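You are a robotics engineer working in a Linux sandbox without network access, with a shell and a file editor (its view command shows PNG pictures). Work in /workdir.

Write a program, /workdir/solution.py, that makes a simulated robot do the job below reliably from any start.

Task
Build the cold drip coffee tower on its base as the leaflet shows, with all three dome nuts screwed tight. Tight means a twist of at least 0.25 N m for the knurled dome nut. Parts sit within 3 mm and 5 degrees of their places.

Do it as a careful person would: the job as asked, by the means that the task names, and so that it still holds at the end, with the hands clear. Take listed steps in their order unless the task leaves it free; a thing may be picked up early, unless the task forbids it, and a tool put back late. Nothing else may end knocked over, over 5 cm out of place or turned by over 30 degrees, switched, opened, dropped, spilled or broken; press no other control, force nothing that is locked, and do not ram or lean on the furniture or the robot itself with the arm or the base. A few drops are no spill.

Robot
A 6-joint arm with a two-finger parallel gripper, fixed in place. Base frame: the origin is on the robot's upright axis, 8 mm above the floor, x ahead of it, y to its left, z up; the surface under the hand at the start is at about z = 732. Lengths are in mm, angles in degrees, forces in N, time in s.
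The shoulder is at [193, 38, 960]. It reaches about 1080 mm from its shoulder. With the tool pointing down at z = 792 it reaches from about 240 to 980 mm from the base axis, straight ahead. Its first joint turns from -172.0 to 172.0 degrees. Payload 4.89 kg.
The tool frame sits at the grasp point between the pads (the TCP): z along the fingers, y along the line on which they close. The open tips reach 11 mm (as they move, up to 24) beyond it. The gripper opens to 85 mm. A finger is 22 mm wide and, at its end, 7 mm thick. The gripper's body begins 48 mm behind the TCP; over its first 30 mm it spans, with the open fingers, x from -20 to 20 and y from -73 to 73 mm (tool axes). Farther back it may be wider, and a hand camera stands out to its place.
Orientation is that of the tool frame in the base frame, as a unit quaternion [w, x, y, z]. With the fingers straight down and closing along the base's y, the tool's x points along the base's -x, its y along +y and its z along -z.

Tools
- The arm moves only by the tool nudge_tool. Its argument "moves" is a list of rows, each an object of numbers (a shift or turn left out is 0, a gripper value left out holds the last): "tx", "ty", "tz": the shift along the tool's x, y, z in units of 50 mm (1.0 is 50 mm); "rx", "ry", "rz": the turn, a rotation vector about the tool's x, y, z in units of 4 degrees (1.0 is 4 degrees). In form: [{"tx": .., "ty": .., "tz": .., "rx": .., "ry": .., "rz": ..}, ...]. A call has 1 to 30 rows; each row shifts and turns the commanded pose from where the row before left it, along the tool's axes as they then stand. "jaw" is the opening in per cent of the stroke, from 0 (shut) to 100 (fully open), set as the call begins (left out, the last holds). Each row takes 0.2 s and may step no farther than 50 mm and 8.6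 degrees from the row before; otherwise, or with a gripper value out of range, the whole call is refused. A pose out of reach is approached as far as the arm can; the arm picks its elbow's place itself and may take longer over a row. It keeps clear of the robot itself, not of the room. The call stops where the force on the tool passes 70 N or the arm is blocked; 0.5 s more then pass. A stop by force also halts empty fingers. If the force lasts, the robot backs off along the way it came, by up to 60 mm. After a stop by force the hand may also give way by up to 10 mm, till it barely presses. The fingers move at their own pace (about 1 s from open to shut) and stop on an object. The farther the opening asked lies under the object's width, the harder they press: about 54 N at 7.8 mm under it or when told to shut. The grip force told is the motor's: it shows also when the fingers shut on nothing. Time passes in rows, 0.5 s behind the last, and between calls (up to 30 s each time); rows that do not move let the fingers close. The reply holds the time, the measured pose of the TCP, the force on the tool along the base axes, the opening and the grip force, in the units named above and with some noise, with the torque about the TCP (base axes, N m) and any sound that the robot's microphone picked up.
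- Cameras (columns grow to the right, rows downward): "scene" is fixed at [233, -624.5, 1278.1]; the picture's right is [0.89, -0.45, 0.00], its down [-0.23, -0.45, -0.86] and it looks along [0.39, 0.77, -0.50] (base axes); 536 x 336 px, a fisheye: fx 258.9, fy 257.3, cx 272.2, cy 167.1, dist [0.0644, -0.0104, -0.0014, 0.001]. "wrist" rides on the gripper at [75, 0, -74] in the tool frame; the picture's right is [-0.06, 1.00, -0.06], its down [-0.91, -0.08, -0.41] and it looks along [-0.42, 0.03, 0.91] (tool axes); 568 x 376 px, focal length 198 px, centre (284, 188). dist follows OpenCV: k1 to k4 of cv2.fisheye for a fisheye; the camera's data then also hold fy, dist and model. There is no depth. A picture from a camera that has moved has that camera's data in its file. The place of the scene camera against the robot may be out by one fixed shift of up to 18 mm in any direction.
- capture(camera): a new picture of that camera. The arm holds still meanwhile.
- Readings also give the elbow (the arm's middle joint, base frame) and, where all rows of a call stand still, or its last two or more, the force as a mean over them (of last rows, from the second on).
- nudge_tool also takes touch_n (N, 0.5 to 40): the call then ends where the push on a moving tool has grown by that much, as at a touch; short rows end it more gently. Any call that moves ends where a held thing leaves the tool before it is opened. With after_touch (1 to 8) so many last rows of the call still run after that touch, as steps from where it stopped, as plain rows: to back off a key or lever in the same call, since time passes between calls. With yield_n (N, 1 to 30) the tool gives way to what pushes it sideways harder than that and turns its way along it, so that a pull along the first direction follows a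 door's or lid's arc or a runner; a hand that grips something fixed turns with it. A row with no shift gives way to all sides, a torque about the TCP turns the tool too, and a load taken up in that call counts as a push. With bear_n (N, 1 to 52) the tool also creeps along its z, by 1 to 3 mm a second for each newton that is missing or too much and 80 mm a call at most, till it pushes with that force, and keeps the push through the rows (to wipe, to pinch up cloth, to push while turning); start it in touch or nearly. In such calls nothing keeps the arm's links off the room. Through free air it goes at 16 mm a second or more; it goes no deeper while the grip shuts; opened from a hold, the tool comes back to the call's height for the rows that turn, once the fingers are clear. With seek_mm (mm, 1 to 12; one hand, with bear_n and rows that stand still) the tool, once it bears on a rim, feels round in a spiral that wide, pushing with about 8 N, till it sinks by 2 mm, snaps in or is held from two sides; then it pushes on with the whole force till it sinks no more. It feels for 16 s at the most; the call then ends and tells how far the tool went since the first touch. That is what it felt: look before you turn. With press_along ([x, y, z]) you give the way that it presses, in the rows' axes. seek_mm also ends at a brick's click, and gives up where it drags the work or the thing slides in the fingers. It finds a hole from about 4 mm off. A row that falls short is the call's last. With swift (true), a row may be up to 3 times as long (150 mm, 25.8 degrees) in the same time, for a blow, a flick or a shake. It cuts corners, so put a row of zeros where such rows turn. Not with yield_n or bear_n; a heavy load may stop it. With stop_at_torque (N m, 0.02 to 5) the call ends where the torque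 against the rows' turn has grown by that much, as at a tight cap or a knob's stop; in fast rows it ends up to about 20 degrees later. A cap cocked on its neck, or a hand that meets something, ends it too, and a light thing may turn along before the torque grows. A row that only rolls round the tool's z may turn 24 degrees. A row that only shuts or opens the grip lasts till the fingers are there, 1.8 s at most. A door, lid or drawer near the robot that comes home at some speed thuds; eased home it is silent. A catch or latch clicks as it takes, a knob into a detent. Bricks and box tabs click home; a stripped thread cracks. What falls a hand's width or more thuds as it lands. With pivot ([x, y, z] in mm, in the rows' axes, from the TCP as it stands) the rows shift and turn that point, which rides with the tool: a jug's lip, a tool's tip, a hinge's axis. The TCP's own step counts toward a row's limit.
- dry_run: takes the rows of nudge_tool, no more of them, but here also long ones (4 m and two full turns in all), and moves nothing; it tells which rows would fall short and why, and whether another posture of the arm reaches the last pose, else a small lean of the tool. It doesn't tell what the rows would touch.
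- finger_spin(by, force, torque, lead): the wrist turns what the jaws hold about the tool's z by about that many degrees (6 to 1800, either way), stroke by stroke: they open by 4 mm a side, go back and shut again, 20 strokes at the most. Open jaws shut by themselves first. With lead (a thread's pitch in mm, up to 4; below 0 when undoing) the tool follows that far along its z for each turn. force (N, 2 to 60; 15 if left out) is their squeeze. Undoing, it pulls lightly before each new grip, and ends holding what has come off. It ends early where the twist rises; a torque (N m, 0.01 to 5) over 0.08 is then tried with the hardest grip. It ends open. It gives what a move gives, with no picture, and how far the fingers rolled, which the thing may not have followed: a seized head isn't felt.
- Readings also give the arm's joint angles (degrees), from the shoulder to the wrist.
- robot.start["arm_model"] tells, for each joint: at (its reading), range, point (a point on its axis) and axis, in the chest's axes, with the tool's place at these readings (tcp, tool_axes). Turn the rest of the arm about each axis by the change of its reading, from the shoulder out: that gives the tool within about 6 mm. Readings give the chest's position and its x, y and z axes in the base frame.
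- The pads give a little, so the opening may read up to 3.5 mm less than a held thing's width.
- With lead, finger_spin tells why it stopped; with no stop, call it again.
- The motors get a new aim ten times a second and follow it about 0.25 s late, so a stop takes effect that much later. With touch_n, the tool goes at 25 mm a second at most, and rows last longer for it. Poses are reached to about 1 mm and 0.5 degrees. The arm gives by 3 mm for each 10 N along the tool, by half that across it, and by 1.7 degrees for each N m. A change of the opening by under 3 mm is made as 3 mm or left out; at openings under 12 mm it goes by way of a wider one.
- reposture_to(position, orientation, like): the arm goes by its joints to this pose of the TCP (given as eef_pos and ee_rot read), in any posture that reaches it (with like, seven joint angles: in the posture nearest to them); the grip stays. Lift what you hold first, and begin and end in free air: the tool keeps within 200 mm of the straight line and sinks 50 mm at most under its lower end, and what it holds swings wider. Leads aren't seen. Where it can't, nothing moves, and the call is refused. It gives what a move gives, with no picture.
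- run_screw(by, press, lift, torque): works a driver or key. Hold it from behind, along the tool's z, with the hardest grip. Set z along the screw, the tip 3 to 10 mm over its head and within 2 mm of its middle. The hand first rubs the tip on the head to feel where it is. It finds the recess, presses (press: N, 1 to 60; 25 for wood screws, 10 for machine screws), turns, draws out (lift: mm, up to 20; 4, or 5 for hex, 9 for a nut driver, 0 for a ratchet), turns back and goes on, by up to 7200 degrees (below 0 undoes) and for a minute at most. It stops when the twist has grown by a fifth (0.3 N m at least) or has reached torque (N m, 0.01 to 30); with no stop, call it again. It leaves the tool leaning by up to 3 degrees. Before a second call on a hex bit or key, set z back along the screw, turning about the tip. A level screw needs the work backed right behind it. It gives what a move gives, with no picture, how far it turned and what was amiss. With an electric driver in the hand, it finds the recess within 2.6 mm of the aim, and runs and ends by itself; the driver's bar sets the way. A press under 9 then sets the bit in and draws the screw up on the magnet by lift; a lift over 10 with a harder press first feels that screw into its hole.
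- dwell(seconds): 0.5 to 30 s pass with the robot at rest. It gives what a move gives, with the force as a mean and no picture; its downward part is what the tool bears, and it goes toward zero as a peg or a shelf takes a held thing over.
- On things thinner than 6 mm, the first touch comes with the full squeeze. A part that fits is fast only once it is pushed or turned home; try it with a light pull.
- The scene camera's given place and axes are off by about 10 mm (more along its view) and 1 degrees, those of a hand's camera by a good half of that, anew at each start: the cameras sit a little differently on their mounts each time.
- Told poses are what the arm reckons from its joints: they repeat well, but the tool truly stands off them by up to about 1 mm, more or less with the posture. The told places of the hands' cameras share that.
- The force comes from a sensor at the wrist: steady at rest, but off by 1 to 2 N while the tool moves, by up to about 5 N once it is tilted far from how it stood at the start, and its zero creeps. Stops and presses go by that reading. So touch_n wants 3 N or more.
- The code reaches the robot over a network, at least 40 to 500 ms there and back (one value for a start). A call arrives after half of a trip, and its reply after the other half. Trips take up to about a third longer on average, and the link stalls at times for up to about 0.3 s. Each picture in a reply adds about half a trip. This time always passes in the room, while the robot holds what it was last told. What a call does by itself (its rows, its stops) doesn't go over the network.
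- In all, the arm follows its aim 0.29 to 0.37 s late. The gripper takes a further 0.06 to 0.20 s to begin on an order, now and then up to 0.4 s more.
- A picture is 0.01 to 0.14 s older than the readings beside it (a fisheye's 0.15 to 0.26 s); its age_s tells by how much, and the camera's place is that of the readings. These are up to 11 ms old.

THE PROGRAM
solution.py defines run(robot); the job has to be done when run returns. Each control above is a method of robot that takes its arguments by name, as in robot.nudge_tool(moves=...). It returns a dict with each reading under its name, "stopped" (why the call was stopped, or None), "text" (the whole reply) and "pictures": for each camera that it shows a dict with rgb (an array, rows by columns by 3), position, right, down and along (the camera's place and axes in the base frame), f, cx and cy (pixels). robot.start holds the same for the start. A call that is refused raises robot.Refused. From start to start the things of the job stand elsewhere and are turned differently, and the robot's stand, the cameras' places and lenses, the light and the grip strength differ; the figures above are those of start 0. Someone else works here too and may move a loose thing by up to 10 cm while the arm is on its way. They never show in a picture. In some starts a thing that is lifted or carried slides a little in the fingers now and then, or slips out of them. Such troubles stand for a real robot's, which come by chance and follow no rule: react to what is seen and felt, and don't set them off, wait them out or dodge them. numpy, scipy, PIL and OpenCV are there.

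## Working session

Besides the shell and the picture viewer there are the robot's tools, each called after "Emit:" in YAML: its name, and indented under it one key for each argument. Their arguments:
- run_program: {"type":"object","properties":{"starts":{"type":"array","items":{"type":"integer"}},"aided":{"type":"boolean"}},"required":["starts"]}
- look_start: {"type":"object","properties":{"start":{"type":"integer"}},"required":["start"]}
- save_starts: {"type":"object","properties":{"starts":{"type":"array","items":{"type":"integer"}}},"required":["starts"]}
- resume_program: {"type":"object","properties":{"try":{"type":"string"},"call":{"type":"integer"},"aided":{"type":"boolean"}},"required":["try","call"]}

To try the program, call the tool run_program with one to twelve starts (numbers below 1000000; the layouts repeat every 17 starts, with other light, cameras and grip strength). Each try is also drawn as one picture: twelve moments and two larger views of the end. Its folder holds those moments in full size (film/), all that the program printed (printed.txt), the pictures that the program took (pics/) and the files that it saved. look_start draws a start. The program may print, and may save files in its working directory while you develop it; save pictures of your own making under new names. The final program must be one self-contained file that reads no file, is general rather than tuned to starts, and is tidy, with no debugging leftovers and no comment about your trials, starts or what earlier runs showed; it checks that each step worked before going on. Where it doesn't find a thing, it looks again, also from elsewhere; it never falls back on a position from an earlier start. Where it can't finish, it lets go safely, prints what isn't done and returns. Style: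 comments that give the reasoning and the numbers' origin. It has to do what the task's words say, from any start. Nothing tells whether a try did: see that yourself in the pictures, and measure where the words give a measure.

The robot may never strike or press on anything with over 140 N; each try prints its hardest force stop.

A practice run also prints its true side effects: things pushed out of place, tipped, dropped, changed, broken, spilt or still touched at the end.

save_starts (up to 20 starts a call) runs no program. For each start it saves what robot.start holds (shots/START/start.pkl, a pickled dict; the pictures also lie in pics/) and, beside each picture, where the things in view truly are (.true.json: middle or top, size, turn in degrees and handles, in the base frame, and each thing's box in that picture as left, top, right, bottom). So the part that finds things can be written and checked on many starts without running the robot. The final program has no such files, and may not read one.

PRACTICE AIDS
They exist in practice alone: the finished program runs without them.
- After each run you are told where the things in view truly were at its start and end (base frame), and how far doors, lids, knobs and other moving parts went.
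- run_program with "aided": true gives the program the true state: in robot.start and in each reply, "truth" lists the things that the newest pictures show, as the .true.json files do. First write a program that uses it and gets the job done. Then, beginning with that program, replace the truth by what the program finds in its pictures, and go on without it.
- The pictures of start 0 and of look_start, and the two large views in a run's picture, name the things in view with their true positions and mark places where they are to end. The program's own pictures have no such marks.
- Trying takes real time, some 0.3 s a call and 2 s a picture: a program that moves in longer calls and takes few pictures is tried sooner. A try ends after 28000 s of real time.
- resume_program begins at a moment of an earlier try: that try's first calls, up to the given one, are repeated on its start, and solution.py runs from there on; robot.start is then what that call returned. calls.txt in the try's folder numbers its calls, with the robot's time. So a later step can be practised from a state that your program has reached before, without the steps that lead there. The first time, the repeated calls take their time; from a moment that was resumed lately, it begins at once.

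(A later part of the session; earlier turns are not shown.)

```bash
cd /workdir && sed -n 420,460p src/e_work.py && cat src/c_arm.py
```

```text
        """Looks at everything anew; returns the next part if it has got onto the tower."""
        views = self.survey(spread)
        part = None if self.vacated is None else self.on_tower()
        self.forget_gone(self.loose, views)
        self.find_parts(views, LEAFLET_ORDER[len(self.built) + (part is not None):])
        return part

    def back_off(self):
        """Frees the hand after a setback, and draws it up."""
        if self.holding():
            self.set_down([self.vacated] + self.free_places(self.vacated, self.vacated.lean))
        self.held = None
        if self.arm.opening > 3 and self.arm.reply["gripper_force"] > 5:
            self.arm.jaws(self.arm.opening + 9)
        if self.base:
            self.arm.go(self.lookout(raised(self.arm.pose, 60)), 12)


def run(robot):
    job, setbacks = Job(robot), []
    while len(job.built) < len(LEAFLET_ORDER) and setbacks.count(len(job.built)) < 6 and len(setbacks) < 16:
        try:
            job.back_off()
            # Each new look at the same step is from other places.
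            part = job.take_stock((1, 1, 1.3, 0.7, 1.5, 1.15)[setbacks.count(len(job.built))])
            job.add_part(part)
            while len(job.built) < len(LEAFLET_ORDER):
                job.add_part()
        except (Setback, robot.Refused) as setback:
            print("Setback:", setback)
            setbacks.append(len(job.built))
    try:
        job.back_off()
    except (Setback, robot.Refused) as setback:
        job.doubts.append(f"the hand is not clear ({setback})")
    undone = job.doubts + [f"the {shape.name} is not built in" for shape in LEAFLET_ORDER[len(job.built):]]
    print("Not done: " + "; ".join(undone) if undone else "The tower is built.")


# --------------------------------------------------------------------------
# The arm
# --------------------------------------------------------------------------

class Setback(Exception):
    """A step did not work out; the job looks again and tries anew."""


def hand(heading, tilt=0.0):
    """Tool axes with the camera looking towards heading and the fingers leaning that way."""
    return turn(heading * UP) @ turn([0, -tilt, 0]) @ np.diag([-1.0, 1, -1])


def heading_of(tool):
    return bearing_of(np.cross(tool[:, 1], UP) - tool[:, 0])


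def gap(points, radii, posts):
    """Least distance from balls to upright posts (x, y, radius, top), told up to 40 mm."""
    reach = np.max(radii) + 40
    low, high = points.min(0) - reach, points.max(0) + reach
    posts = posts[(posts[:, :2] + posts[:, 2:3] > low[:2]).all(1)
                  & (posts[:, :2] - posts[:, 2:3] < high[:2]).all(1) & (posts[:, 3] > low[2])]
    least = 40.0
    for x, y, radius, top in posts:
        out = np.sqrt((points[:, 0] - x) ** 2 + (points[:, 1] - y) ** 2) - radius
        over = points[:, 2] - top
        distance = np.where((out > 0) & (over > 0), np.sqrt(out ** 2 + over ** 2),
                            np.maximum(out, over))
        least = min(least, (distance - radii).min())
    return least


class Arm:
    """Moves the tool between poses (TCP, axes) in the base frame and keeps its readings."""

    STROKE = 85.1
    LINK_RADIUS = 50  # the forearm and the wrist's housings measure 40, but have corners

    def __init__(self, robot):
        self.robot, self.mount = robot, Mount()
        self.read(robot.start)
        self.aim = self.pose
        model = robot.start["arm_model"]
        points, axes = np.array(model["point"]), np.array(model["axis"])
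        self.shoulder = points[0] + robot.start["chest position"]
        self.sideways = (points[6] - points[0]) @ axes[1]
        self.upper, self.fore = (np.linalg.norm(np.cross(points[b] - points[a], axes[1]))
                                 for a, b in ((1, 3), (3, 4)))
        self.wrist = abs((points[6] - points[5]) @ axes[5])
        self.hand = (model["tcp"] - points[5]) @ axes[6]
        self.roll_limit = model["range"][6][1]

    def read(self, reply):
        w, x, y, z = reply["ee_rot"]
        self.tcp, self.tool = np.array(reply["eef_pos"]), Rotation.from_quat([x, y, z, w]).as_matrix()
        self.opening, self.reply = reply["opening"], reply
        return reply

    @property
    def pose(self):
        return self.tcp, self.tool

    def bearing(self, place):
        return bearing_of(place - self.shoulder)

    def joints(self, tcp, tool):
        """The bearing of the arm's plane, and the wrist's three corners from the hand back."""
        last = tcp - self.hand * tool[:, 2]
        plane = self.bearing(last) - np.degrees(
            np.arcsin(min(1, self.sideways / apart(last, self.shoulder))))
        left = level(plane + 90)
        middle = last - self.wrist * unit(np.cross(tool[:, 2], left))
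        return plane, last, middle, middle - self.sideways * left

    def spare(self, tcp, tool):
        """How much farther the elbow could stretch at a pose."""
        return self.upper + self.fore - np.linalg.norm(self.joints(tcp, tool)[3] - self.shoulder)

    def roll(self, tcp, tool):
        """The hand's heading against the arm's plane."""
        return wrap(heading_of(tool) - self.joints(tcp, tool)[0])

    def reaches(self, tcp, tool, spare=6):
        _, last, middle, _ = self.joints(tcp, tool)
        last_joint = bearing_of((middle - last) @ tool)
        return self.spare(tcp, tool) >= spare and abs(last_joint) < self.roll_limit - 10

    def drawn_in(self, tcp, tool, spare=6):
        """The pose, taken towards the robot as far as is needed to reach it."""
        inward = -level(self.bearing(tcp))
        for _ in range(20):
            short = spare - self.spare(tcp, tool)
            if short <= 0:
                break
            tcp = tcp + inward * (short + 0.1)
        return tcp, tool

    def links(self, tcp, tool):
        """Points along the wrist and the forearm, which ends 67 mm past the wrist's first axis."""
        plane, last, middle, first = self.joints(tcp, tool)
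        span = min(np.linalg.norm(first - self.shoulder), self.upper + self.fore)
        out, left = unit(first - self.shoulder), level(plane + 90)
        along = (span ** 2 + self.upper ** 2 - self.fore ** 2) / (2 * span)
        elbow = (self.shoulder + along * out
                 + np.sqrt(max(self.upper ** 2 - along ** 2, 0)) * np.cross(out, left))
        pieces = [(elbow, first + 30 * unit(first - elbow), 20), (first - 20 * left, middle, 9),
                  (middle, last, 6), (last - 20 * tool[:, 2], last + 50 * tool[:, 2], 5)]
        return np.vstack([np.linspace(a, b, n) for a, b, n in pieces])

    def between(self, start, end, shares):
        """Poses on the direct way, which bends round the robot. The hand turns the way round
        that its last joint allows."""
        (p0, r0), (p1, r1) = start, end
        h0, sweep = heading_of(r0), wrap(self.bearing(p1) - self.bearing(p0)) * UP
        p0, p1 = p0 - self.shoulder, turn(-sweep) @ (p1 - self.shoulder)
        swing = (self.roll(*end) - self.roll(*start)
                 + wrap(self.joints(*end)[0] - self.joints(*start)[0]))
        lean0, lean1 = turn(-h0 * UP) @ r0, turn(-(h0 + swing) * UP) @ r1
        change = turn_vector(lean0.T @ lean1)
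        return [(self.shoulder + turn(s * sweep) @ (p0 + s * (p1 - p0)),
                 turn((h0 + s * swing) * UP) @ lean0 @ turn(s * change)) for s in shares]

    def line(self, start, end, step=36.0):
        """One pose for each row of a direct move, with short rows to start and to stop."""
        poses = self.between(start, end, np.linspace(0, 1, 5))
        angle = sum(np.linalg.norm(turn_vector(a[1].T @ b[1])) for a, b in zip(poses, poses[1:]))
        need = max(np.linalg.norm(end[0] - start[0]) / step, angle / 7.5)
        paces = [0.35] + [1] * int(np.ceil(max(need - 0.7, 0))) + [0.35]
        return self.between(start, end, np.cumsum(paces) / sum(paces))

    def follow(self, poses, opening=None, loaded=False, **options):
        """Sets the jaws, runs through poses, a row each, and rests; returns why it stopped, if so."""
        poses = [self.aim] * (1 if opening is None else 2) + list(poses)
        poses.append(poses[-1])
        if opening is not None:
            options["jaw"] = float(np.clip(100 * opening / self.STROKE, 0, 100))
        for first in range(0, len(poses) - 1, 30):
            batch, rows = poses[first:first + 31], []
            for (tcp, tool), (next_tcp, next_tool) in zip(batch, batch[1:]):
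                step = np.r_[(next_tcp - tcp) @ tool / 50, turn_vector(tool.T @ next_tool) / 4]
                rows.append(dict(zip(("tx", "ty", "tz", "rx", "ry", "rz"), step.round(6).tolist())))
            reply = self.read(self.robot.nudge_tool(moves=rows, **options))
            if reply["stopped"] or not loaded and np.linalg.norm(self.tcp - batch[-1][0]) > 15:
                self.aim = self.pose
                return reply["stopped"] or "the arm fell short"
        # Rows count from the commanded pose, which is not told. The joints stick by half a
        # millimetre either way, so it is taken to lie between what was asked and what is read,
        # unless a load bends the arm.
        self.aim = self.between(poses[-1], self.pose, [0 if loaded else 0.5])[0]
        return None

    def go(self, pose, step=30.0, **options):
        return self.follow(self.line(self.aim, pose, step), **options)

    def settle(self, tcp, tool):
        """Repeats a move till it ends within the 1 mm and 0.5 degrees by which moves scatter."""
        for _ in range(4):
            if (np.linalg.norm(tcp - self.tcp) < 0.7
                    and np.linalg.norm(turn_vector(tool.T @ self.tool)) < 0.4):
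                break
            self.go((tcp, tool))

    def feel(self, pose, step, force=5.0):
        """Goes straight to a pose in rows of that length; tells what stopped it, if anything."""
        count = 1 + int(np.linalg.norm(pose[0] - self.tcp) / step)
        return self.follow(self.between(self.aim, pose, np.arange(1, count + 1) / count), touch_n=force)

    def jaws(self, opening):
        self.follow([], opening)

    @property
    def side(self):
        """The hand's heading, counted from the bearing at which it stands."""
        return wrap(heading_of(self.aim[1]) - self.bearing(self.tcp))

    def twirl(self, tcp, side, pace, **options):
        """Rolls the upright hand to that side, by pace a row, while it goes to tcp."""
        count = int(np.ceil(abs(side - self.side) / pace)) or 1
        places = np.linspace(self.aim[0], tcp, count + 1)[1:]
        headings = self.bearing(self.tcp) + np.linspace(self.side, side, count + 1)[1:]
        return self.follow(zip(places, map(hand, headings)), swift=pace > 8, **options)

    def look(self):
        picture = self.robot.capture(camera="wrist")["pictures"]["wrist"]
        return View(picture, self.mount, self.tcp, self.tool, self.opening)
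```

```bash
cd /workdir && sed -n 1,330p src/d_job.py
```

```text
# --------------------------------------------------------------------------
# Telling the parts from the neighbouring kits' look-alikes
# --------------------------------------------------------------------------

# Bounds on logarithms of: brightness against the bench; red/green and green/blue
# against the grey base plate; and the spread of the brightness round the part.
WALNUT = [(-1.3, -0.15), (0.1, 0.5), (0.05, 0.6), (0, 0.2)]
BRASS = [(-0.9, 0.5), (0.02, 0.4), (0.28, 3), (0, 0.3)]
DOMED_BRASS = [(-1.8, -0.3), (0.1, 0.5), (0.55, 3), (0.17, 1)]
PALE = [(-0.45, 0.9), (-0.07, 0.06), (-0.1, 0.2), (0, 0.22)]
CLEAR = [(-0.35, 0.12), (-0.08, 0.06), (0, 0.28), (0, 0.13)]
# The circle (r, z) on each part where its material shows from above.
MATERIALS = {FLASK: (12, 30, CLEAR), SHELF: (29, 12, WALNUT), CYLINDER: (24.5, 38, BRASS),
             FILTER: (11, 6, PALE), SPREADER: (17, 9, PALE), PILLAR: (8, 60, WALNUT),
             NUT: (7, 19, DOMED_BRASS), VESSEL: (16, 17, BRASS), LID: (19, 11.3, WALNUT)}
# The share of a part's edges that has to show: from afar, from close by, and on the tower.
# Each lies about midway between what the part gives and what its look-alike or its empty place
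# gives: a dome nut has 0.6 to 0.9, for instance, a plain thumb nut 0.4 and a bare rod 0.2.
LEAST_MATCH = {FLASK: (0.3, 0.26, 0.35), SHELF: (0.42, 0.42, 0.35), CYLINDER: (0.33, 0.38, 0.42),
               FILTER: (0.42, 0.42, 0.3), SPREADER: (0.42, 0.42, 0.43), PILLAR: (0.42, 0.5, 0.35),
               NUT: (0.42, 0.5, 0.38), VESSEL: (0.2, 0.33, 0.33), LID: (0.42, 0.5, 0.48)}


def tones(body, views, r, z):
    """Log colours round a circle on a body: views by points by channels."""
    found = []
    for view in views:
        pixels = view.pixels(body.outward(r * level(np.arange(0, 360, 20.0)) + z * UP))
        if view.shows(pixels).all():
            found.append(cv2.remap(view.rgb, pixels[None].astype(np.float32), None,
                                   cv2.INTER_LINEAR)[0])
    return np.log(np.array(found, float) + 8)


def plainly_seen(body, score, on_tower=False):
    """Whether that match, in two close views, proves a part. A fallen one shows a quarter less."""
    return score > LEAST_MATCH[body.shape][1 + on_tower] * (0.75 if body.lean > 45 else 1)


def best_views(views, place, count):
    showing = [v for v in views if v.shows(v.pixels(place))]
    return sorted(showing, key=lambda v: np.linalg.norm(v.eye - place))[:count]


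# --------------------------------------------------------------------------
# Grips and seats
# --------------------------------------------------------------------------

# Where the pads take each part, the better way first: its width there, how low they may reach
# and where that band ends. They reach as low as the tower allows, as parts may slide.
# The shelf's ring is 13.4 mm thick, but the flat inner pad meets the hollow with its edges,
# which makes 16.3 mm; the shelf's second band is an eye.
BANDS = {FLASK: [(56, 22, 40), (37, 55, 66)], SHELF: [(16.3, 1.5, 12), (24, 1.5, 12)],
         CYLINDER: [(44, 40, 56)], FILTER: [(7, 56, 72)], SPREADER: [(47, 2, 18)],
         PILLAR: [(22, 28, 60)], NUT: [(24.4, 2, 15)], VESSEL: [(58, 42, 75)],
         LID: [(18, 13, 28)]}

# How a part can come to rest after a fall: the lean of its axis, its width between the pads,
# and how far from its foot they take it, so that they miss the bench as it is stood up again.
FALLEN = {FLASK: [(90, 56, 25), (180, 56, 25)], SHELF: [],
          CYLINDER: [(81, 54, 35.5), (106, 54, 35.5), (180, 54, 35.5)], FILTER: [(102, 7, 26)],
          SPREADER: [(90, 47, 17.5), (180, 47, 9)], PILLAR: [(90, 22, 30)], NUT: [(90, 24.4, 17.5)],
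          VESSEL: [(90, 58, 35), (180, 58, 35)], LID: [(140, 60, 7.5), (180, 60, 7.5)]}

# Heights over the bench for each step of the leaflet: where the part's foot first meets the
# tower, and where it comes to rest.
SEATS = [(20, 14), (ROD_TOP, 105.7), (117.7, 84), (140, 87), (160, 134),
         *[(ROD_TOP, 117.7)] * 3, (ROD_TOP, 177.7), *[(ROD_TOP, 189.7)] * 3, (189.7, 175.7),
         (250.7, 244.4)]
# How far the fingers may lean; a negative tilt has the camera on the upper side.
TILTS = (0, 2, 4, 6, 8, 11, 14, 18, 22, 26, 30, 35, 40, 45, -15, -22, -30, -38, -45, -52, -60)
PITCH = 1.25  # the rods are M8
SLEEVE = (18, 60, 85)  # the band on a rod's thick foot, where leaning pads miss the shelf
TIGHT = 0.33  # N m: the 0.25 asked for, and four times the scatter of a reading


class Grip:
    """A hold on a part: the tool's pose, and the width between the pads."""

    def __init__(self, body, band, heading, tilt, spot=(0, 0, 0), skew=0):
        self.width, lowest, highest = np.array(band) * body.scale
        self.heading, self.tilt, self.skew, self.tool = heading, tilt, skew, hand(heading, tilt)
        # A leaning pad, 22 mm wide, reaches lowest with one corner. The middle of its level
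        # chord, a little higher up, goes on the spot, so that shutting does not shift the part.
        slope, height = np.tan(np.radians(abs(tilt) + 1e-6)), min(highest - lowest, 11)
        ahead = min(height / slope, 22 * np.hypot(1, slope) - height * slope)
        way = -1 if tilt < 0 else 1
        corner = body.outward(spot) + lowest * UP - way * level(heading) * (ahead - height * slope) / 2
        self.tcp = corner - 11 * way * self.tool[:, 0] - tip_reach(self.width) * self.tool[:, 2]

    @property
    def pose(self):
        return self.tcp, self.tool


def carried(body, start, end):
    """Where a held body is after the tool has gone from one pose to another."""
    rotation = end[1] @ start[1].T
    return Body(body.shape, end[0] + rotation @ (body.place - start[0]), rotation @ body.axes,
                body.scale)


def carried_pose(pose, old, new):
    """A pose that goes along with a body."""
    rotation = new.axes @ old.axes.T
    return new.place + rotation @ (pose[0] - old.place), rotation @ pose[1]


def pitching_pose(body, pose, goal):
    """The tool's pose that makes a body, now held at pose, that goal, with the pads still level."""
    if body.shape.round:
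        across = body.axes.T @ pose[1][:, 1]
        body = body.moved(by=wrap(bearing_of(across) - 90, 180) * body.axes[:, 2])
    return carried_pose(pose, body, goal)


def setting_pose(body, pose, goal, heading):
    """The tool's pose that stands a body, now held at pose, at goal, near that heading."""
    swing = np.cross(body.axes[:, 2], UP)
    rotation = turn(unit(swing) * body.lean)
    spin = wrap(heading - heading_of(rotation @ pose[1]))
    if not body.shape.round:
        spin += wrap(bearing_of(goal.axes[:, 0]) - bearing_of(rotation @ body.axes[:, 0]) - spin, 120)
    rotation = turn(spin * UP) @ rotation
    return goal.place + rotation @ (pose[0] - body.place), rotation @ pose[1]


def raised(pose, height):
    return pose[0] + height * UP, pose[1]


def lowest_point(pose, opening):
    return pose[0][2] + (hand_points(round(opening)) @ pose[1][2]).min()


# --------------------------------------------------------------------------
# The job
# --------------------------------------------------------------------------

class Job:
    BENCH = 740  # the task gives 732, and the robot's stand differs by about 1 cm

    def __init__(self, robot):
        self.arm = Arm(robot)
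        self.base = self.rods = self.first_base = None
        self.built, self.loose = [], []
        self.strangers = np.zeros((0, 4))  # posts over whatever else stands on the bench
        self.held = None  # the body in the fingers, and the tool's pose at which it is so
        self.vacated = None  # where that body stood
        self.first_blots, self.first_found = None, []  # the bench as it was before the work began
        self.rejected = []  # what was taken for a part, but did not bear a close look
        self.bad_grips = []  # (width, tilt) of those with which the present step failed
        self.blocked = []  # the tool's poses that the present step could not get to
        self.bite = 5  # how far under a nut's width the jaws are set
        self.doubts = []
        self.bench_tone = self.grey_tone = None

    # ---- keeping clear ----

    def posts(self, but=None):
        bodies = [b for b in [self.base] + self.built + self.loose if b is not None and b is not but]
        return np.vstack([self.strangers] + [b.posts() for b in bodies])

    def clearance(self, pose, opening, posts):
        """Room round the hand; that round the arm counts less, as no force stop guards it."""
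        tcp, tool = pose
        return min(gap(tcp + hand_points(round(opening)) @ tool.T, 0, posts),
                   0.7 * gap(self.arm.links(tcp, tool), Arm.LINK_RADIUS, posts))

    def in_hand(self, pose=None):
        return carried(*self.held, pose or self.arm.pose)

    def route(self, start, end, opening):
        """Rows from pose to pose: direct if that is short and clear, else up, over and down."""
        arm, posts = self.arm, self.posts()

        def room(pose):
            least = self.clearance(pose, opening, posts)
            if self.held:
                least = min(least, gap(self.in_hand(pose).outward(self.held[0].shape.points), 0, posts))
            return least

        enough = min(20, room(start) - 1, room(end) - 1)
        spare = min(6, arm.spare(*start), arm.spare(*end))
        ways = [[]] if apart(start[0], end[0]) < 60 else []
        top = max(start[0][2], end[0][2])
        for aside, rise in itertools.product((0, 90, -90), (0, 50, 110, 180, 250)):
            ways.append([(np.r_[p[:2], top + rise] + aside * level(arm.bearing(p) + 90) * (p[2] < top), r)
                         for p, r in (start, end)])
            if aside:
                ways[-1] = [raised(start, 30)] + ways[-1] + [raised(end, 30)]
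        best = (-np.inf, None)
        for way in ways:
            corners, rows = [start] + way + [end], []
            for a, b in zip(corners, corners[1:]):
                if np.linalg.norm(a[0] - b[0]) > 0.01 or not way or not np.allclose(a[1], b[1]):
                    rows += [arm.drawn_in(*pose, spare) for pose in arm.line(a, b, 30)]
            least = np.inf
            for before, pose in zip([start] + rows, rows):
                # Away from its ends, where it runs fast, a way has to leave more room.
                far = min(np.linalg.norm(pose[0] - start[0]), np.linalg.norm(pose[0] - end[0])) > 110
                halfway = arm.between(before, pose, [0.5])[0]
                least = min(least, min(room(pose), room(halfway)) - (20 if far else enough))
                if least < best[0]:
                    break
            if least >= 0:
                return rows
            if least > best[0]:
                best = (least, rows)
        if best[0] < 3 - max(enough, 8):
            raise Setback("no clear way")
        return best[1]

    def travel(self, pose):
        stopped = self.arm.follow(self.route(self.arm.aim, pose, self.arm.opening))
        if stopped:
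            raise Setback("stopped on the way: " + stopped)

    # ---- finding things ----

    def lookout(self, pose):
        """The pose, raised till the hand is well clear of everything."""
        posts = self.posts()
        for rise in range(0, 300, 10):
            higher = self.arm.drawn_in(*raised(pose, rise))
            if self.clearance(higher, self.arm.opening, posts) > 18:
                break
        return higher

    def view_from(self, tcp, tool):
        self.travel(self.lookout((tcp, tool)))
        return self.arm.look()

    def over_bench(self, bearing, distance, height, twist=0):
        """A picture from high enough to pass over the leaflets, which stand 260 mm tall."""
        place = self.arm.shoulder + distance * level(bearing)
        return self.view_from(np.r_[place[:2], self.BENCH + height], hand(bearing + twist))

    def spot_base(self, views):
        """Where the base's plate and ring show best, each view on its own, and how well."""
        total = 0
        for view in views:
            chart = Chart([view], self.arm.shoulder, 1200, 4.0)
            score = np.max([chart.rings(np.array([[0, 0, 80 * k, self.BENCH + 10]]))
                            + 0.5 * chart.rings(np.array([[0, 0, 31 * k, self.BENCH + 18]]))
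                            for k in (0.9, 0.95, 1, 1.05, 1.1)], 0)
            # Before calibration the views disagree by about 10 mm.
            spread = cv2.dilate(np.maximum(score, 0) ** 2, np.ones((5, 5)))
            total = total + cv2.GaussianBlur(spread, (0, 0), 1.5)
        return np.r_[chart.peaks(total, 1, 60)[0], self.BENCH], total.max()

    def bench_views(self, centre, spread=1.0):
        """Two rows of pictures over the kit. The twists move the fingers' blind spots about."""
        return [self.over_bench(self.arm.bearing(centre) + spread * side, 640 + spread * out, 300, twist)
                for side, out, twist in ((-32, -140, 0), (-16, -140, 25), (0, -140, -25),
                                         (16, -140, 25), (32, -140, 0), (30, 140, -20),
                                         (15, 140, 20), (-15, 140, -20), (-30, 140, 20))]

    def base_views(self, centre):
        """Pictures from all round the base: large turns and tilts show the mount's error."""
        views = []
        for side, tilt in ((-130, 0), (-70, 0), (-50, 30), (0, 30), (50, 30), (0, 0), (70, 0), (130, 0)):
            heading = self.arm.bearing(centre) + side
            views.append(self.view_from(centre + 290 * UP - 3 * tilt * level(heading), hand(heading, tilt)))
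        return views

    def measure_base(self, views, centre):
        chart, trials = Chart(views, centre, 115, 1.5), []
        for z, k in itertools.product(self.BENCH + np.arange(-32, 33, 4), np.arange(0.86, 1.15, 0.02)):
            score = chart.rings(np.array([[0, 0, 80 * k, z + 8], [0, 0, 29 * k, z + 20],
                                          [0, 0, 33 * k, z + 20]]))
            trials.append((score.max(), k, *chart.peaks(score, 1, 10)[0], z))
        _, scale, *place = max(trials)
        base = max((Body(BASE, place, turn(a * UP), scale) for a in range(0, 120, 2)),
                   key=lambda b: match(b, views)[0])
        return fit(base, views, (5, 5, 5, 0, 0, 5, 0.05), widths=(4, 3, 2, 2, 1.5, 1, 1))

    def find_base(self):
        """Searches the bench for the base and calibrates the camera; returns the views."""
        views = []
        for bearings in ((25, -5, -35, -65), (-95, -50, -20, 10, 55, 85)):
            views += [self.over_bench(bearing, 620, 390) for bearing in bearings]
            centre, score = self.spot_base(views)
            if score < 0.6:  # the base scores 1 to 2, other round things under 0.5
                continue
            views += self.bench_views(centre) + self.base_views(centre)
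            if min(len(room_spots(views, calibrate=True)) for _ in range(2)) < 20:
                continue
            base = self.measure_base(views[-8:], centre)
            if match(base, views[-8:])[0] > 0.5:
                # The farthest rod first, so that the camera never hangs over a finished one.
                self.rods = np.array(sorted(ROD_CIRCLE * SPOKES, reverse=True,
                                            key=lambda rod: apart(base.outward(rod), self.arm.shoulder)))
                self.base = self.first_base = base
                self.bench_tone = np.median(tones(base, views, 100, 0), (0, 1))
                self.grey_tone = np.median(tones(base, views, 48, 12), (0, 1))
                return views
        raise Setback("the base is not to be seen")

    def survey(self, spread):
        """Finds the base, and returns pictures of all that lies round it."""
        if self.base is None:
            return self.find_base()
        views = self.bench_views(self.base.place, spread) + self.base_views(self.base.place)
        if not self.recheck_base(views[-8:], 200):
            raise Setback("the base is no longer to be seen")
        return views

    def merit(self, body, views):
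        """How well the body's edges match, less what speaks against its material."""
        views = best_views(views, body.middle, 8)
        # In one or two views, there are chance matches.
        merit = match(body, views, others=[self.base] + self.built)[0] * min(len(views) / 3, 1)
        r, z, bounds = MATERIALS[body.shape]
        seen = tones(body, views, r, z)
        if len(seen) and body.lean < 45:
            tone = np.median(seen, (0, 1))
            red, green, blue = tone - self.grey_tone
            looks = np.array([(tone - self.bench_tone).mean(), red - green, green - blue,
                              np.median(seen.mean(2).std(1))])
            merit -= np.abs(looks - np.clip(looks, *np.transpose(bounds))) @ [0.5, 2, 1, 2]
        # A kit lies round its own base; the neighbours' parts begin some 350 mm off.
        return merit - max(apart(body.place, self.base.place) - 350, 0) / 1000

    def standing(self, shape, chart):
        """The upright parts of one shape that there seem to be, the likeliest first."""
        bench, scale, found = self.base.place[2], self.base.scale, []
        rims = scale * shape.rims[(shape.rims[:, 3] > 2) & (shape.rims[:, 2] > 4)
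```

```bash
cd /workdir && sed -n 330,570p src/d_job.py
```

```text
        rims = scale * shape.rims[(shape.rims[:, 3] > 2) & (shape.rims[:, 2] > 4)
                                  & ~shape.rims[:, :2].any(1)]
        rims[:, 3] = bench + 3 * np.round(rims[:, 3] / 3)  # so that shapes share their fields
        rings = chart.rings(rims)
        # The flask is all glass: its edges alone match no better than clutter does by chance.
        haze = 0.6 * chart.haze(bench + 20) if shape is FLASK else 0 * rings
        for x, y in chart.peaks(rings + haze, 24, 12):
            body = Body(shape, (x, y, bench), np.eye(3), scale)
            near = best_views(chart.views, body.middle, 8)
            if len(near) < 2:
                continue
            if not shape.round:
                body = max((body.moved(by=a * UP) for a in range(0, 120, 2)),
                           key=lambda b: match(b, near[:3])[0])
            body = slide(body, near, 3, 1)[0]
            merit = self.merit(body, chart.views) + haze[chart.index(body.place)]
            found.append((merit - self.distrust(body), body))
        return [body for merit, body in sorted(found, key=lambda f: -f[0]) if merit > LEAST_MATCH[shape][0]]

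    def distrust(self, body):
        return 0.12 * sum(b.shape is body.shape and apart(b.place, body.place) < 8 for b in self.rejected)

    def find_parts(self, views, wanted):
        """Adds to the loose parts those of the wanted shapes that are missing there."""
        chart = Chart(views, self.first_base.place, 560, 2.0)
        # The plainest parts claim their places first, the faint glass last.
        for shape in (SHELF, PILLAR, LID, FILTER, SPREADER, CYLINDER, NUT, VESSEL, FLASK):
            missing = wanted.count(shape) - sum(b.shape is shape for b in self.loose)
            guesses = self.standing(shape, chart) if missing > 0 else []
            for _ in range(missing):
                guesses = [body for body in guesses if self.has_room(body)]
                self.loose += (self.seek_lost(shape, chart, guesses) if self.first_found else guesses)[:1]
        self.find_strangers(views)
        if not self.first_found:
            self.first_found = list(self.loose)
            self.first_blots = chart.blots(self.base.place[2] + 10) * chart.clear_of([self.base] + self.loose, 25)

    def forget_gone(self, parts, views):
        """Forgets those loose parts whose places the views show bare, and returns them. A part
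        that is still there matches 0.3 or more, the bare bench about 0.1."""
        gone = []
        for body in parts:
            near, others = best_views(views, body.middle, 4), [b for b in self.near(body.place) if b is not body]
            if any(v.edges_of(body, others)[2] > 0.5 for v in near) and slide(body, near, 2, 1, others)[1] < 0.2:
                gone.append(body)
        self.loose = [body for body in self.loose if body not in gone]
        return gone

    def seek_lost(self, shape, chart, guesses):
        """Looks closely at the best guesses, and at the blots that are new on the bench, for a part
        that has fallen or has been moved; returns what it finds, the likeliest first."""
        found, new = [], chart.blots(self.base.place[2] + 10) - cv2.dilate(self.first_blots, np.ones((7, 7)))
        new = chart.blurred(np.maximum(new, 0) * chart.clear_of([self.base] + self.loose, 10), shape.radius / 2)
        for spot in [body.place[:2] for body in guesses[:2]] + list(chart.peaks(new - 0.15, 4, 30)):
            in_range = 350 < apart(spot, self.arm.shoulder) < 1090 and apart(spot, self.first_base.place) < 480
            if in_range and all(score < 0.65 for score, _ in found):
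                novelty = new[chart.index(spot)]
                found += [(score + 0.3 * novelty - self.distrust(body), body)
                          for score, body in self.identify(shape, spot) if body.lean < 45 or novelty > 0.15]
        return [body for _, body in sorted(found, key=lambda f: -f[0])]

    def identify(self, shape, spot):
        """Looks closely for a part near a spot, whichever way up it lies: [(match, body)] or []."""
        spot, found = np.r_[spot, self.base.place[2]], []
        rests = [[resting(shape, spot, self.base.scale, lean, bearing)
                  for bearing in (range(0, 360 if lean % 180 else 1, 6) if shape.round else range(0, 120, 2))]
                 for lean in [0] + [rest[0] for rest in FALLEN[shape]]]
        tallest = max((bodies[0] for bodies in rests), key=lambda body: body.top)
        # The camera looks at the spot from either side of the way to the tower, not across it.
        side = wrap(bearing_of(self.base.place - spot) - self.arm.bearing(spot))
        side = np.copysign(40 + min(abs(side), 110) * (apart(spot, self.base.place) < 200), side)
        views, others = self.close_views(tallest, self.arm.bearing(spot) + side, 15), self.near(spot)
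        span = min(max(shape.radius, shape.height / 2), 40) + 6
        for bodies in rests:
            trials = sorted((slide(body, views, span, 1.2, others) for body in bodies), key=lambda t: -t[1])
            for body, _ in trials[:6]:
                body = fit(body, views, (2, 2, 0.5, 0, 0, 4 * (len(bodies) > 1), 0), others)
                # Of the many ways to lie, one fits a single view by chance, so both have to tell.
                groups = [views] if body.lean < 45 else [[view] for view in views]
                found.append((np.mean([match(body, group, others=others)[0] for group in groups]), body))
        score, body = max(found, key=lambda f: f[0] - 0.06 * (f[1].lean > 45))
        return [(score, body)] if plainly_seen(body, score) and self.has_room(body) else []

    def near(self, place):
        return [b for b in [self.base] + self.built + self.loose if apart(b.place, place) < 200]

    def has_room(self, body):
        return apart(body.middle, self.base.place) > BASE.radius * body.scale + 6 and all(
            apart(body.middle, b.middle) > min(b.shape.radius, 36) + 8 for b in self.loose)

    def find_strangers(self, views):
        """Posts over all spots that stand above the bench and belong to no part of the kit."""
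        spots = np.vstack([room_spots(views), self.strangers[:, [0, 1, 3]]])
        spots = spots[(spots[:, 2] > self.base.place[2] + 10) & (spots[:, 2] < self.base.place[2] + 265)]
        for body in [self.base] + self.loose:
            extent = body.shape.radius if body.lean < 45 else max(body.shape.radius, body.shape.height / 2)
            spots = spots[np.hypot(*(spots - body.middle).T[:2]) > extent * body.scale + 25]
        cells = {tuple(spot[:2] // 25): spot for spot in spots[np.argsort(spots[:, 2])]}
        self.strangers = np.array([(x, y, 10, z) for x, y, z in cells.values()]).reshape(-1, 4)

    def built_on(self, base):
        return [carried(b, (self.base.place, self.base.axes), (base.place, base.axes))
                for b in self.built]

    def recheck_base(self, views, span=0, pivot=None):
        """Follows the base, which stands loose, to where these views show it, if they do: up to
        span away, and turned about its middle or about the rod at pivot."""
        held = [self.in_hand()] if self.held else []

        def showing(base):
            tower = [base] + self.built_on(base) + held
            return np.mean([match(b, views, others=[o for o in tower if o is not b])[0]
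                            for b in tower[:len(tower) - len(held)] if not b.shape.round])

        # Each fit starts level on the bench. It may leave it a little, to take out the arm's own
        # error in the posture that it works in.
        bench, k = self.first_base.place[2], self.base.scale
        starts = [Body(BASE, (*self.base.place[:2], bench), turn(bearing_of(self.base.axes[:, 0]) * UP), k)]
        if span:
            chart = Chart(views, self.base.place, span + 90, 1.5)
            plate = chart.rings(np.array([[0, 0, 80 * k, bench + z * k] for z in (0, 10.5)]))
            for place in chart.peaks(plate, 2, 8):
                shift = np.r_[place - self.base.place[:2], 0]
                starts.append(max((starts[0].moved(shift, a * UP) for a in range(-60, 60, 2)), key=showing))
        fits = [fit(start, views, (2, 2, 0.3, 0.1, 0.1, 1, 0), self.built_on(start) + held,
                    about=start.outward(150 * UP), widths=(3, 2, 1.5, 1, 1)) for start in starts]
        base = max(fits, key=showing)
        if showing(base) < 0.38:
            return False
        if pivot is not None:
            base = min((base.moved(by=a * base.axes[:, 2]) for a in (0, 120, 240)),
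                       key=lambda b: apart(b.outward(self.base.inward(pivot)), pivot))
        self.base, self.built = base, self.built_on(base)
        return True

    # ---- planning ----

    def rods_without(self, shape):
        """The places, in the base's frame, of the rods that bear no such part yet."""
        return self.rods[LEAFLET_ORDER[:len(self.built)].count(shape):]

    def goal(self):
        """The next part at its place on the tower, and how far above that it meets the tower."""
        step = len(self.built)
        shape, (entry, seat) = LEAFLET_ORDER[step], SEATS[step]
        place = self.base.outward(seat * UP)
        if shape in (PILLAR, NUT):
            place = self.base.outward(self.rods_without(shape)[0] + seat * UP)
        elif shape not in (FLASK, SHELF):
            bearer = {CYLINDER: 1, FILTER: 2, SPREADER: 2, VESSEL: 8, LID: 12}[shape]
            place[:2] = self.built[bearer].place[:2]
        axes = turn(bearing_of(self.base.axes[:, 0]) * UP)
        return Body(shape, place, axes, self.base.scale), (entry - seat) * self.base.scale

    def grips(self, body, way, tilt):
        band = BANDS[body.shape][way]
        if body.lean > 45:
            _, width, z = min(FALLEN[body.shape], key=lambda rest: abs(rest[0] - body.lean))
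            return [Grip(body, (width, -7, 7), bearing_of(body.axes[:, 1]) + side, tilt, z * UP)
                    for side in range(-90, 270, 180 if body.lean < 170 else 15)]
        if body.shape.round:
            return [Grip(body, band, self.arm.bearing(body.place) + side, tilt)
                    for side in range(-165, 166, 5)]
        # The shelf is taken by its ring between two arms, or by an eye along its arm; at more
        # than 22 degrees askew, a pad would meet an arm.
        grips = []
        for spoke, skew, side in itertools.product(SPOKES, (0, -8, 8, -15, 15, -22, 22), (0, 180)):
            heading = bearing_of(body.axes @ spoke) + skew + side + (0 if way else 90)
            spot = ROD_CIRCLE * spoke if way else -27.9 * turn(skew * UP) @ spoke
            grips.append(Grip(body, band, heading, tilt, spot, skew))
        return grips

    def grip_cost(self, pose, opening, lift, posts):
        """Smaller for a pose with more room and less twist; infinite if it can't be had."""
        arm, bench, lowest = self.arm, self.base.place[2], lowest_point(pose, opening)
        tilt = np.degrees(np.arccos(np.clip(-pose[1][2, 2], -1, 1)))
        if lowest < bench or tilt > 73:
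            return np.inf
        spare = min(arm.spare(*pose), arm.spare(*raised(pose, lift)))
        if spare < 2 or not arm.reaches(*pose, 2) or arm.links(*pose)[:, 2].min() < bench + 70:
            return np.inf
        room = self.clearance(pose, opening, posts[posts[:, 3] > lowest - 0.2])
        if room < 1.5:
            return np.inf
        return (60 / min(room, 15) + 45 / min(spare, 20) + abs(arm.roll(*pose) - 8) / 60
                + max(tilt - 45, 0) / 3)

    def takes(self, body, way, tilt, posts):
        """The grips of one kind that can be had, with their costs, the best first."""
        takes = []
        for grip in self.grips(body, way, tilt):
            cost = self.grip_cost(grip.pose, grip.width + 16, 50, posts) + (grip.skew / 15) ** 4
            if cost < np.inf:
                sight = np.linspace(grip.tcp + grip.tool @ CAMERA, body.middle, 12)
                cost += 5 * sum((tool[:, 1] @ grip.tool[:, 1]) ** 4
                                for tcp, tool in self.blocked if apart(tcp, grip.tcp) < 20)
                takes.append((cost + 2 * (gap(sight, 0, posts) < 6), grip))
        return sorted(takes, key=lambda take: take[0])

    def plan(self, body, goals, lift):
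        """The best grip that serves both to take the body and to set it down as one of the
        goals: (cost, grip, the hand's heading there)."""
        posts, best = self.posts(but=body), (np.inf, None, None)
        for way, tilt in itertools.product(range(len(BANDS[body.shape])), TILTS):
            # Leaning pads meet the shelf's ring with their corners, and it rolls between them.
            handicap = 8 * way + abs(tilt) / (1.4 if body.shape is SHELF and not way else 5)
            handicap += 10 * sum(abs(width - BANDS[body.shape][way][0] * body.scale) + abs(bad - tilt) / 10 < 1
                                 for width, bad in self.bad_grips)
            if handicap + 13 > best[0]:
                continue
            takes = self.takes(body, way, tilt, posts)[:1 if body.shape.round and body.lean < 45 else 8]
            for (cost, grip), goal in itertools.product(takes, goals):
                pose = pitching_pose(body, grip.pose, goal)
                cost += self.grip_cost(pose, grip.width + 8, lift, posts) + handicap
                if cost < best[0]:
                    best = (cost, grip, heading_of(pose[1]))
        return best

    def handy(self, body, base, loose):
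        """Whether the hand gets well at a part, with the tower there and these parts about."""
        bodies = [base] + self.built_on(base) + [b for b in loose if b is not body]
        posts = np.vstack([self.strangers] + [b.posts() for b in bodies])
        return any(cost < 20 for tilt in TILTS for way in range(len(BANDS[body.shape]))
                   for cost, _ in self.takes(body, way, tilt, posts))

    def free_places(self, body, lean, clear_of=()):
        """The body at that lean, turned every way, wherever the bench surely has room for it:
        where it is, and where a part about as large has been taken from. These places lie well
        away from the given bodies and stay handy, also if the last of those is the towed base."""
        shape, posts, goals = body.shape, self.posts(but=body), []
        base = [b for b in [self.base, *clear_of] if b.shape is BASE][-1]
        for old in [body] + [b for b in self.first_found if b.shape.radius > shape.radius - 6]:
            spot = np.r_[old.middle[:2], base.place[2]]
            if (all(apart(spot, b.place) > b.shape.radius + shape.radius + 40 for b in clear_of)
                    and self.handy(resting(shape, spot, body.scale), base, set(self.loose) - {body})):
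                goals += [resting(shape, spot, body.scale, lean, a) for a in range(0, 360, 15)]
        return [g for g in goals if gap(g.posts()[:, :3] * [1, 1, 0], g.posts()[:, 2], posts) > 15]
```

```bash
cd /workdir && cat src/a_shapes.py
```

```text
"""Builds the cold drip coffee tower in the order of its leaflet.

Everything is found with the wrist camera, whose mount is first calibrated from
the pictures themselves. The kit's parts are turned shapes of known proportions,
so their rims and outlines are fitted to the edges in the pictures: on the bench,
in the fingers and on the tower. Lengths are in mm, angles in degrees.
"""
import functools
import itertools

import cv2
import numpy as np
from scipy.optimize import least_squares
from scipy.spatial.transform import Rotation

UP = np.array([0.0, 0.0, 1.0])


def unit(v):
    return v / (np.linalg.norm(v, axis=-1, keepdims=True) + 1e-12)


def turn(vector):
    """Rotation matrix of a rotation vector."""
    return Rotation.from_rotvec(vector, degrees=True).as_matrix()


def turn_vector(matrix):
    return Rotation.from_matrix(matrix).as_rotvec(degrees=True)


def level(bearing):
    """Level unit vector(s) at a bearing from the x axis."""
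    a = np.radians(bearing)
    return np.stack([np.cos(a), np.sin(a), 0 * a], -1)


def bearing_of(v):
    return np.degrees(np.arctan2(v[1], v[0]))


def wrap(angle, period=360):
    return (angle + period / 2) % period - period / 2


def apart(a, b):
    """Distance as seen from above."""
    return float(np.hypot(a[0] - b[0], a[1] - b[1]))


# --------------------------------------------------------------------------
# The kit. Sizes are triangulated from close pictures and hold for a base plate
# 160 mm across; the whole kit is scaled by what the plate measures.
# --------------------------------------------------------------------------

ROD_CIRCLE = 66.0
ROD_TOP = 203.5
SPOKES = level(np.array([0.0, 120.0, 240.0]))


def hidden(points, eye, tubes):
    """Which points lie behind upright tubes (x, y, inner r, outer r, z0, z1)."""
    way = unit(eye - points)
    start = (points + 0.7 * way)[:, None]
    x, y, inner, outer, z0, z1 = tubes.T
    rise = np.where(np.abs(way[:, 2:]) < 1e-6, 1e-6, way[:, 2:])
    ta, tb = (z0 + 0.2 - start[..., 2]) / rise, (z1 - 0.2 - start[..., 2]) / rise
    t0, t1 = np.maximum(np.minimum(ta, tb), 0), np.maximum(ta, tb)
    t1 = np.minimum(t1, np.linalg.norm(eye - points, axis=1)[:, None])
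    dx, dy = start[..., 0] - x, start[..., 1] - y
    wx, wy = way[:, :1], way[:, 1:2]
    nearest = np.clip(-(dx * wx + dy * wy) / (wx ** 2 + wy ** 2 + 1e-12), t0, t1)
    r0, r1, least = (np.hypot(dx + t * wx, dy + t * wy) for t in (t0, t1, nearest))
    return ((t1 > t0) & (least < outer - 0.2) & (np.maximum(r0, r1) > inner + 0.2)).any(1)


class Shape:
    """A part about its own upright axis, with z = 0 at its foot.

    hub describes what lies round that axis, spoke what lies round each of the
    three rod places. Each has rims (r, z); walls (r, z0, z1) and balls (r, z)
    whose outline shows; and tubes (inner r, outer r, z0, z1), opaque or of glass.
    """

    def __init__(self, name, height, radius, hub, spoke=None, arm_edges=()):
        self.name, self.height, self.radius = name, height, radius
        self.round = spoke is None
        groups = [(np.zeros(3), hub)]
        if spoke:
            groups += [(ROD_CIRCLE * s, spoke) for s in SPOKES]

        def gather(key, width):
            rows = [(*at[:2], *row) for at, group in groups for row in group.get(key, ())]
            return np.array(rows, float).reshape(-1, width + 2)

        self.rims, self.walls = gather("rims", 2), gather("walls", 3)
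        self.balls, self.tubes = gather("balls", 2), gather("tubes", 4)
        self.bulk = np.vstack([self.tubes, gather("glass", 4)])
        points, tangents = [], []
        for x, y, r, z in self.rims:
            out = level(np.linspace(0, 360, int(np.clip(2.5 * r, 16, 72)), endpoint=False))
            points.append([x, y, z] + r * out)
            tangents.append(np.cross(UP, out))
        for along, (start, end, side, z) in itertools.product(SPOKES, arm_edges):
            run = np.linspace(start, end, 7)[:, None] * along
            points.append(run + side * np.cross(UP, along) + z * UP)
            tangents.append(np.tile(along, (7, 1)))
        self.points, self.tangents = np.vstack(points), np.vstack(tangents)

    def outline(self, eye):
        """Points and tangents of the edges that such an eye sees."""
        points, tangents = [self.points], [self.tangents]
        for x, y, r, z0, z1 in self.walls:
            distance = apart(eye, (x, y))
            if distance > 1.3 * r:
                heights = np.arange(z0 + 1.5, z1, 3.0)[:, None] * UP
                for side in np.degrees(np.arccos(r / distance)) * np.array([-1, 1]):
                    out = level(bearing_of(eye - [x, y, 0]) + side)
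                    points.append([x, y, 0] + r * out + heights)
                    tangents.append(np.tile(UP, (len(heights), 1)))
        for x, y, r, z in self.balls:
            sight = unit(eye - [x, y, z])
            out = turn(np.arange(0, 360, 10.0)[:, None] * sight) @ unit(np.cross(sight, UP))
            points.append([x, y, z] + r * out)
            tangents.append(np.cross(sight, out))
        points, tangents = np.vstack(points), np.vstack(tangents)
        seen = ~hidden(points, eye, self.tubes)
        return points[seen], tangents[seen]


BASE = Shape(
    "base", ROD_TOP, 80,
    dict(rims=[(80, 0), (80, 10.5), (29, 20), (33, 20)],
         tubes=[(0, 80, 0, 12), (29, 33, 12, 20)]),
    dict(rims=[(8.9, 105), (2.7, ROD_TOP)], walls=[(9, 12, 105), (4, 105, 202)],
         tubes=[(0, 9, 12, 105), (0, 4, 105, ROD_TOP)]))
FLASK = Shape(
    "flask", 66, 28,
    dict(rims=[(28, 3), (25, 3), (28, 40), (25, 40), (18.5, 54), (15.5, 54), (18.5, 66),
               (15.5, 66)],
         walls=[(28, 0, 40), (18.5, 54, 66)], glass=[(25, 28, 0, 46), (15.5, 18.5, 46, 66)]))
SHELF = Shape(
    "shelf", 12, 78,
    dict(rims=[(22.6, 11.2), (22.6, 1), (36, 12), (36, 0)], tubes=[(22.6, 36, 0, 12)]),
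    dict(rims=[(4.9, 11), (12, 12), (12, 0)], walls=[(12, 0, 12)], tubes=[(5.7, 12, 0, 12)]),
    arm_edges=[(38, 55, -8, 12), (38, 55, 8, 12)])
CYLINDER = Shape(
    "coffee cylinder", 56, 27,
    dict(rims=[(22, 3), (27, 33), (27, 38), (21.9, 38), (22, 56), (19, 56)],
         walls=[(22, 0, 33), (22, 38, 56)], tubes=[(22, 27, 33, 38)], glass=[(19, 22, 0, 56)]))
FILTER = Shape(
    "ceramic filter", 74, 18,
    dict(rims=[(18, 0), (18, 6), (2, 74)], walls=[(18, 0, 6), (3.5, 6, 71)],
         tubes=[(0, 18, 0, 6), (0, 3.5, 6, 74)]))
SPREADER = Shape(
    "drip spreader", 18, 23.5,
    dict(rims=[(15, 0), (18.4, 0), (4.2, 6), (23.4, 6), (23.4, 18), (20.4, 18), (20.4, 9), (4.2, 9)],
         walls=[(23.4, 6, 18)],
         tubes=[(15, 18.4, 0, 6), (4.2, 23.4, 6, 9), (20.4, 23.4, 9, 18)]))
PILLAR = Shape(
    "pillar", 60, 11,
    dict(rims=[(11, 0), (11, 60), (4.8, 59), (4.8, 1)], walls=[(11, 0, 60)],
         tubes=[(5.7, 11, 0, 60), (0, 10, 2, 58)]))
NUT = Shape(
    "dome nut", 22.5, 12.3,
    dict(rims=[(4.2, 0), (12.3, 0), (12.1, 15), (10, 15)], walls=[(12.2, 0, 15)],
         balls=[(10.4, 12.1)], tubes=[(0, 12.3, 0, 15), (0, 7.5, 15, 19), (0, 1, 19, 22.5)]))
VESSEL = Shape(
    "water vessel", 75, 29,
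    dict(rims=[(22, 0), (29, 12), (29, 17), (26, 17), (29, 75), (26, 75)],
         walls=[(22, 0, 12), (29, 12, 75)],
         tubes=[(0, 22, 0, 12), (0, 29, 12, 17)], glass=[(26, 29, 17, 75)]))
LID = Shape(
    "lid", 28, 30,
    dict(rims=[(25.4, 0), (30, 6), (30, 9), (28.2, 11.3), (7.7, 11.3), (9, 26), (7, 28)],
         walls=[(8.4, 15, 22)], tubes=[(0, 25.4, 0, 6), (0, 30, 6, 9), (0, 28, 9, 11.3),
                                       (0, 7.7, 11.3, 28)]))

LEAFLET_ORDER = [FLASK, SHELF, CYLINDER, FILTER, SPREADER, PILLAR, PILLAR, PILLAR, SHELF,
                 NUT, NUT, NUT, VESSEL, LID]


class Body:
    """A shape at a place (its foot), with its axes and scale."""

    def __init__(self, shape, place, axes, scale):
        self.shape, self.scale = shape, scale
        self.place, self.axes = np.array(place, float), np.array(axes, float)

    def outward(self, points):
        return self.place + self.scale * np.asarray(points, float) @ self.axes.T

    def inward(self, points):
        return (points - self.place) @ self.axes / self.scale

    @property
    def middle(self):
        return self.outward(UP * self.shape.height / 2)

    @property
    def top(self):
        return self.posts()[:, 3].max()

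    @property
    def lean(self):
        return np.degrees(np.arccos(np.clip(self.axes[2, 2], -1, 1)))

    def moved(self, shift=(0, 0, 0), by=(0, 0, 0), grow=0.0, about=None):
        about, rotation = self.place if about is None else about, turn(by)
        return Body(self.shape, about + rotation @ (self.place - about) + shift,
                    rotation @ self.axes, self.scale + grow)

    def posts(self):
        """Upright cylinders (x, y, radius, top) that cover the body."""
        rows, slant = [], np.sin(np.radians(self.lean))
        for x, y, _, r, z0, z1 in self.shape.bulk:
            for z in np.linspace(z1, z0, (self.lean > 5) + 1 + int((z1 - z0) * slant / 8)):
                at = self.outward([x, y, z])
                rows.append((at[0], at[1], r * self.scale, at[2] + r * self.scale * slant))
        return np.array(rows)


def resting(shape, place, scale, lean=0, bearing=0):
    """A body on the bench with its middle over place, its top leaning towards a bearing."""
    axes = turn(bearing * UP) @ turn([0, lean, 0])
    lowest = (shape.bulk[:, 4:] * axes[2, 2] + shape.bulk[:, 3:4] * axes[2, 0]).min()
    foot = -axes[:, 2] * [1, 1, 0] * shape.height / 2 - lowest * UP
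    return Body(shape, place + scale * foot, axes, scale)
```

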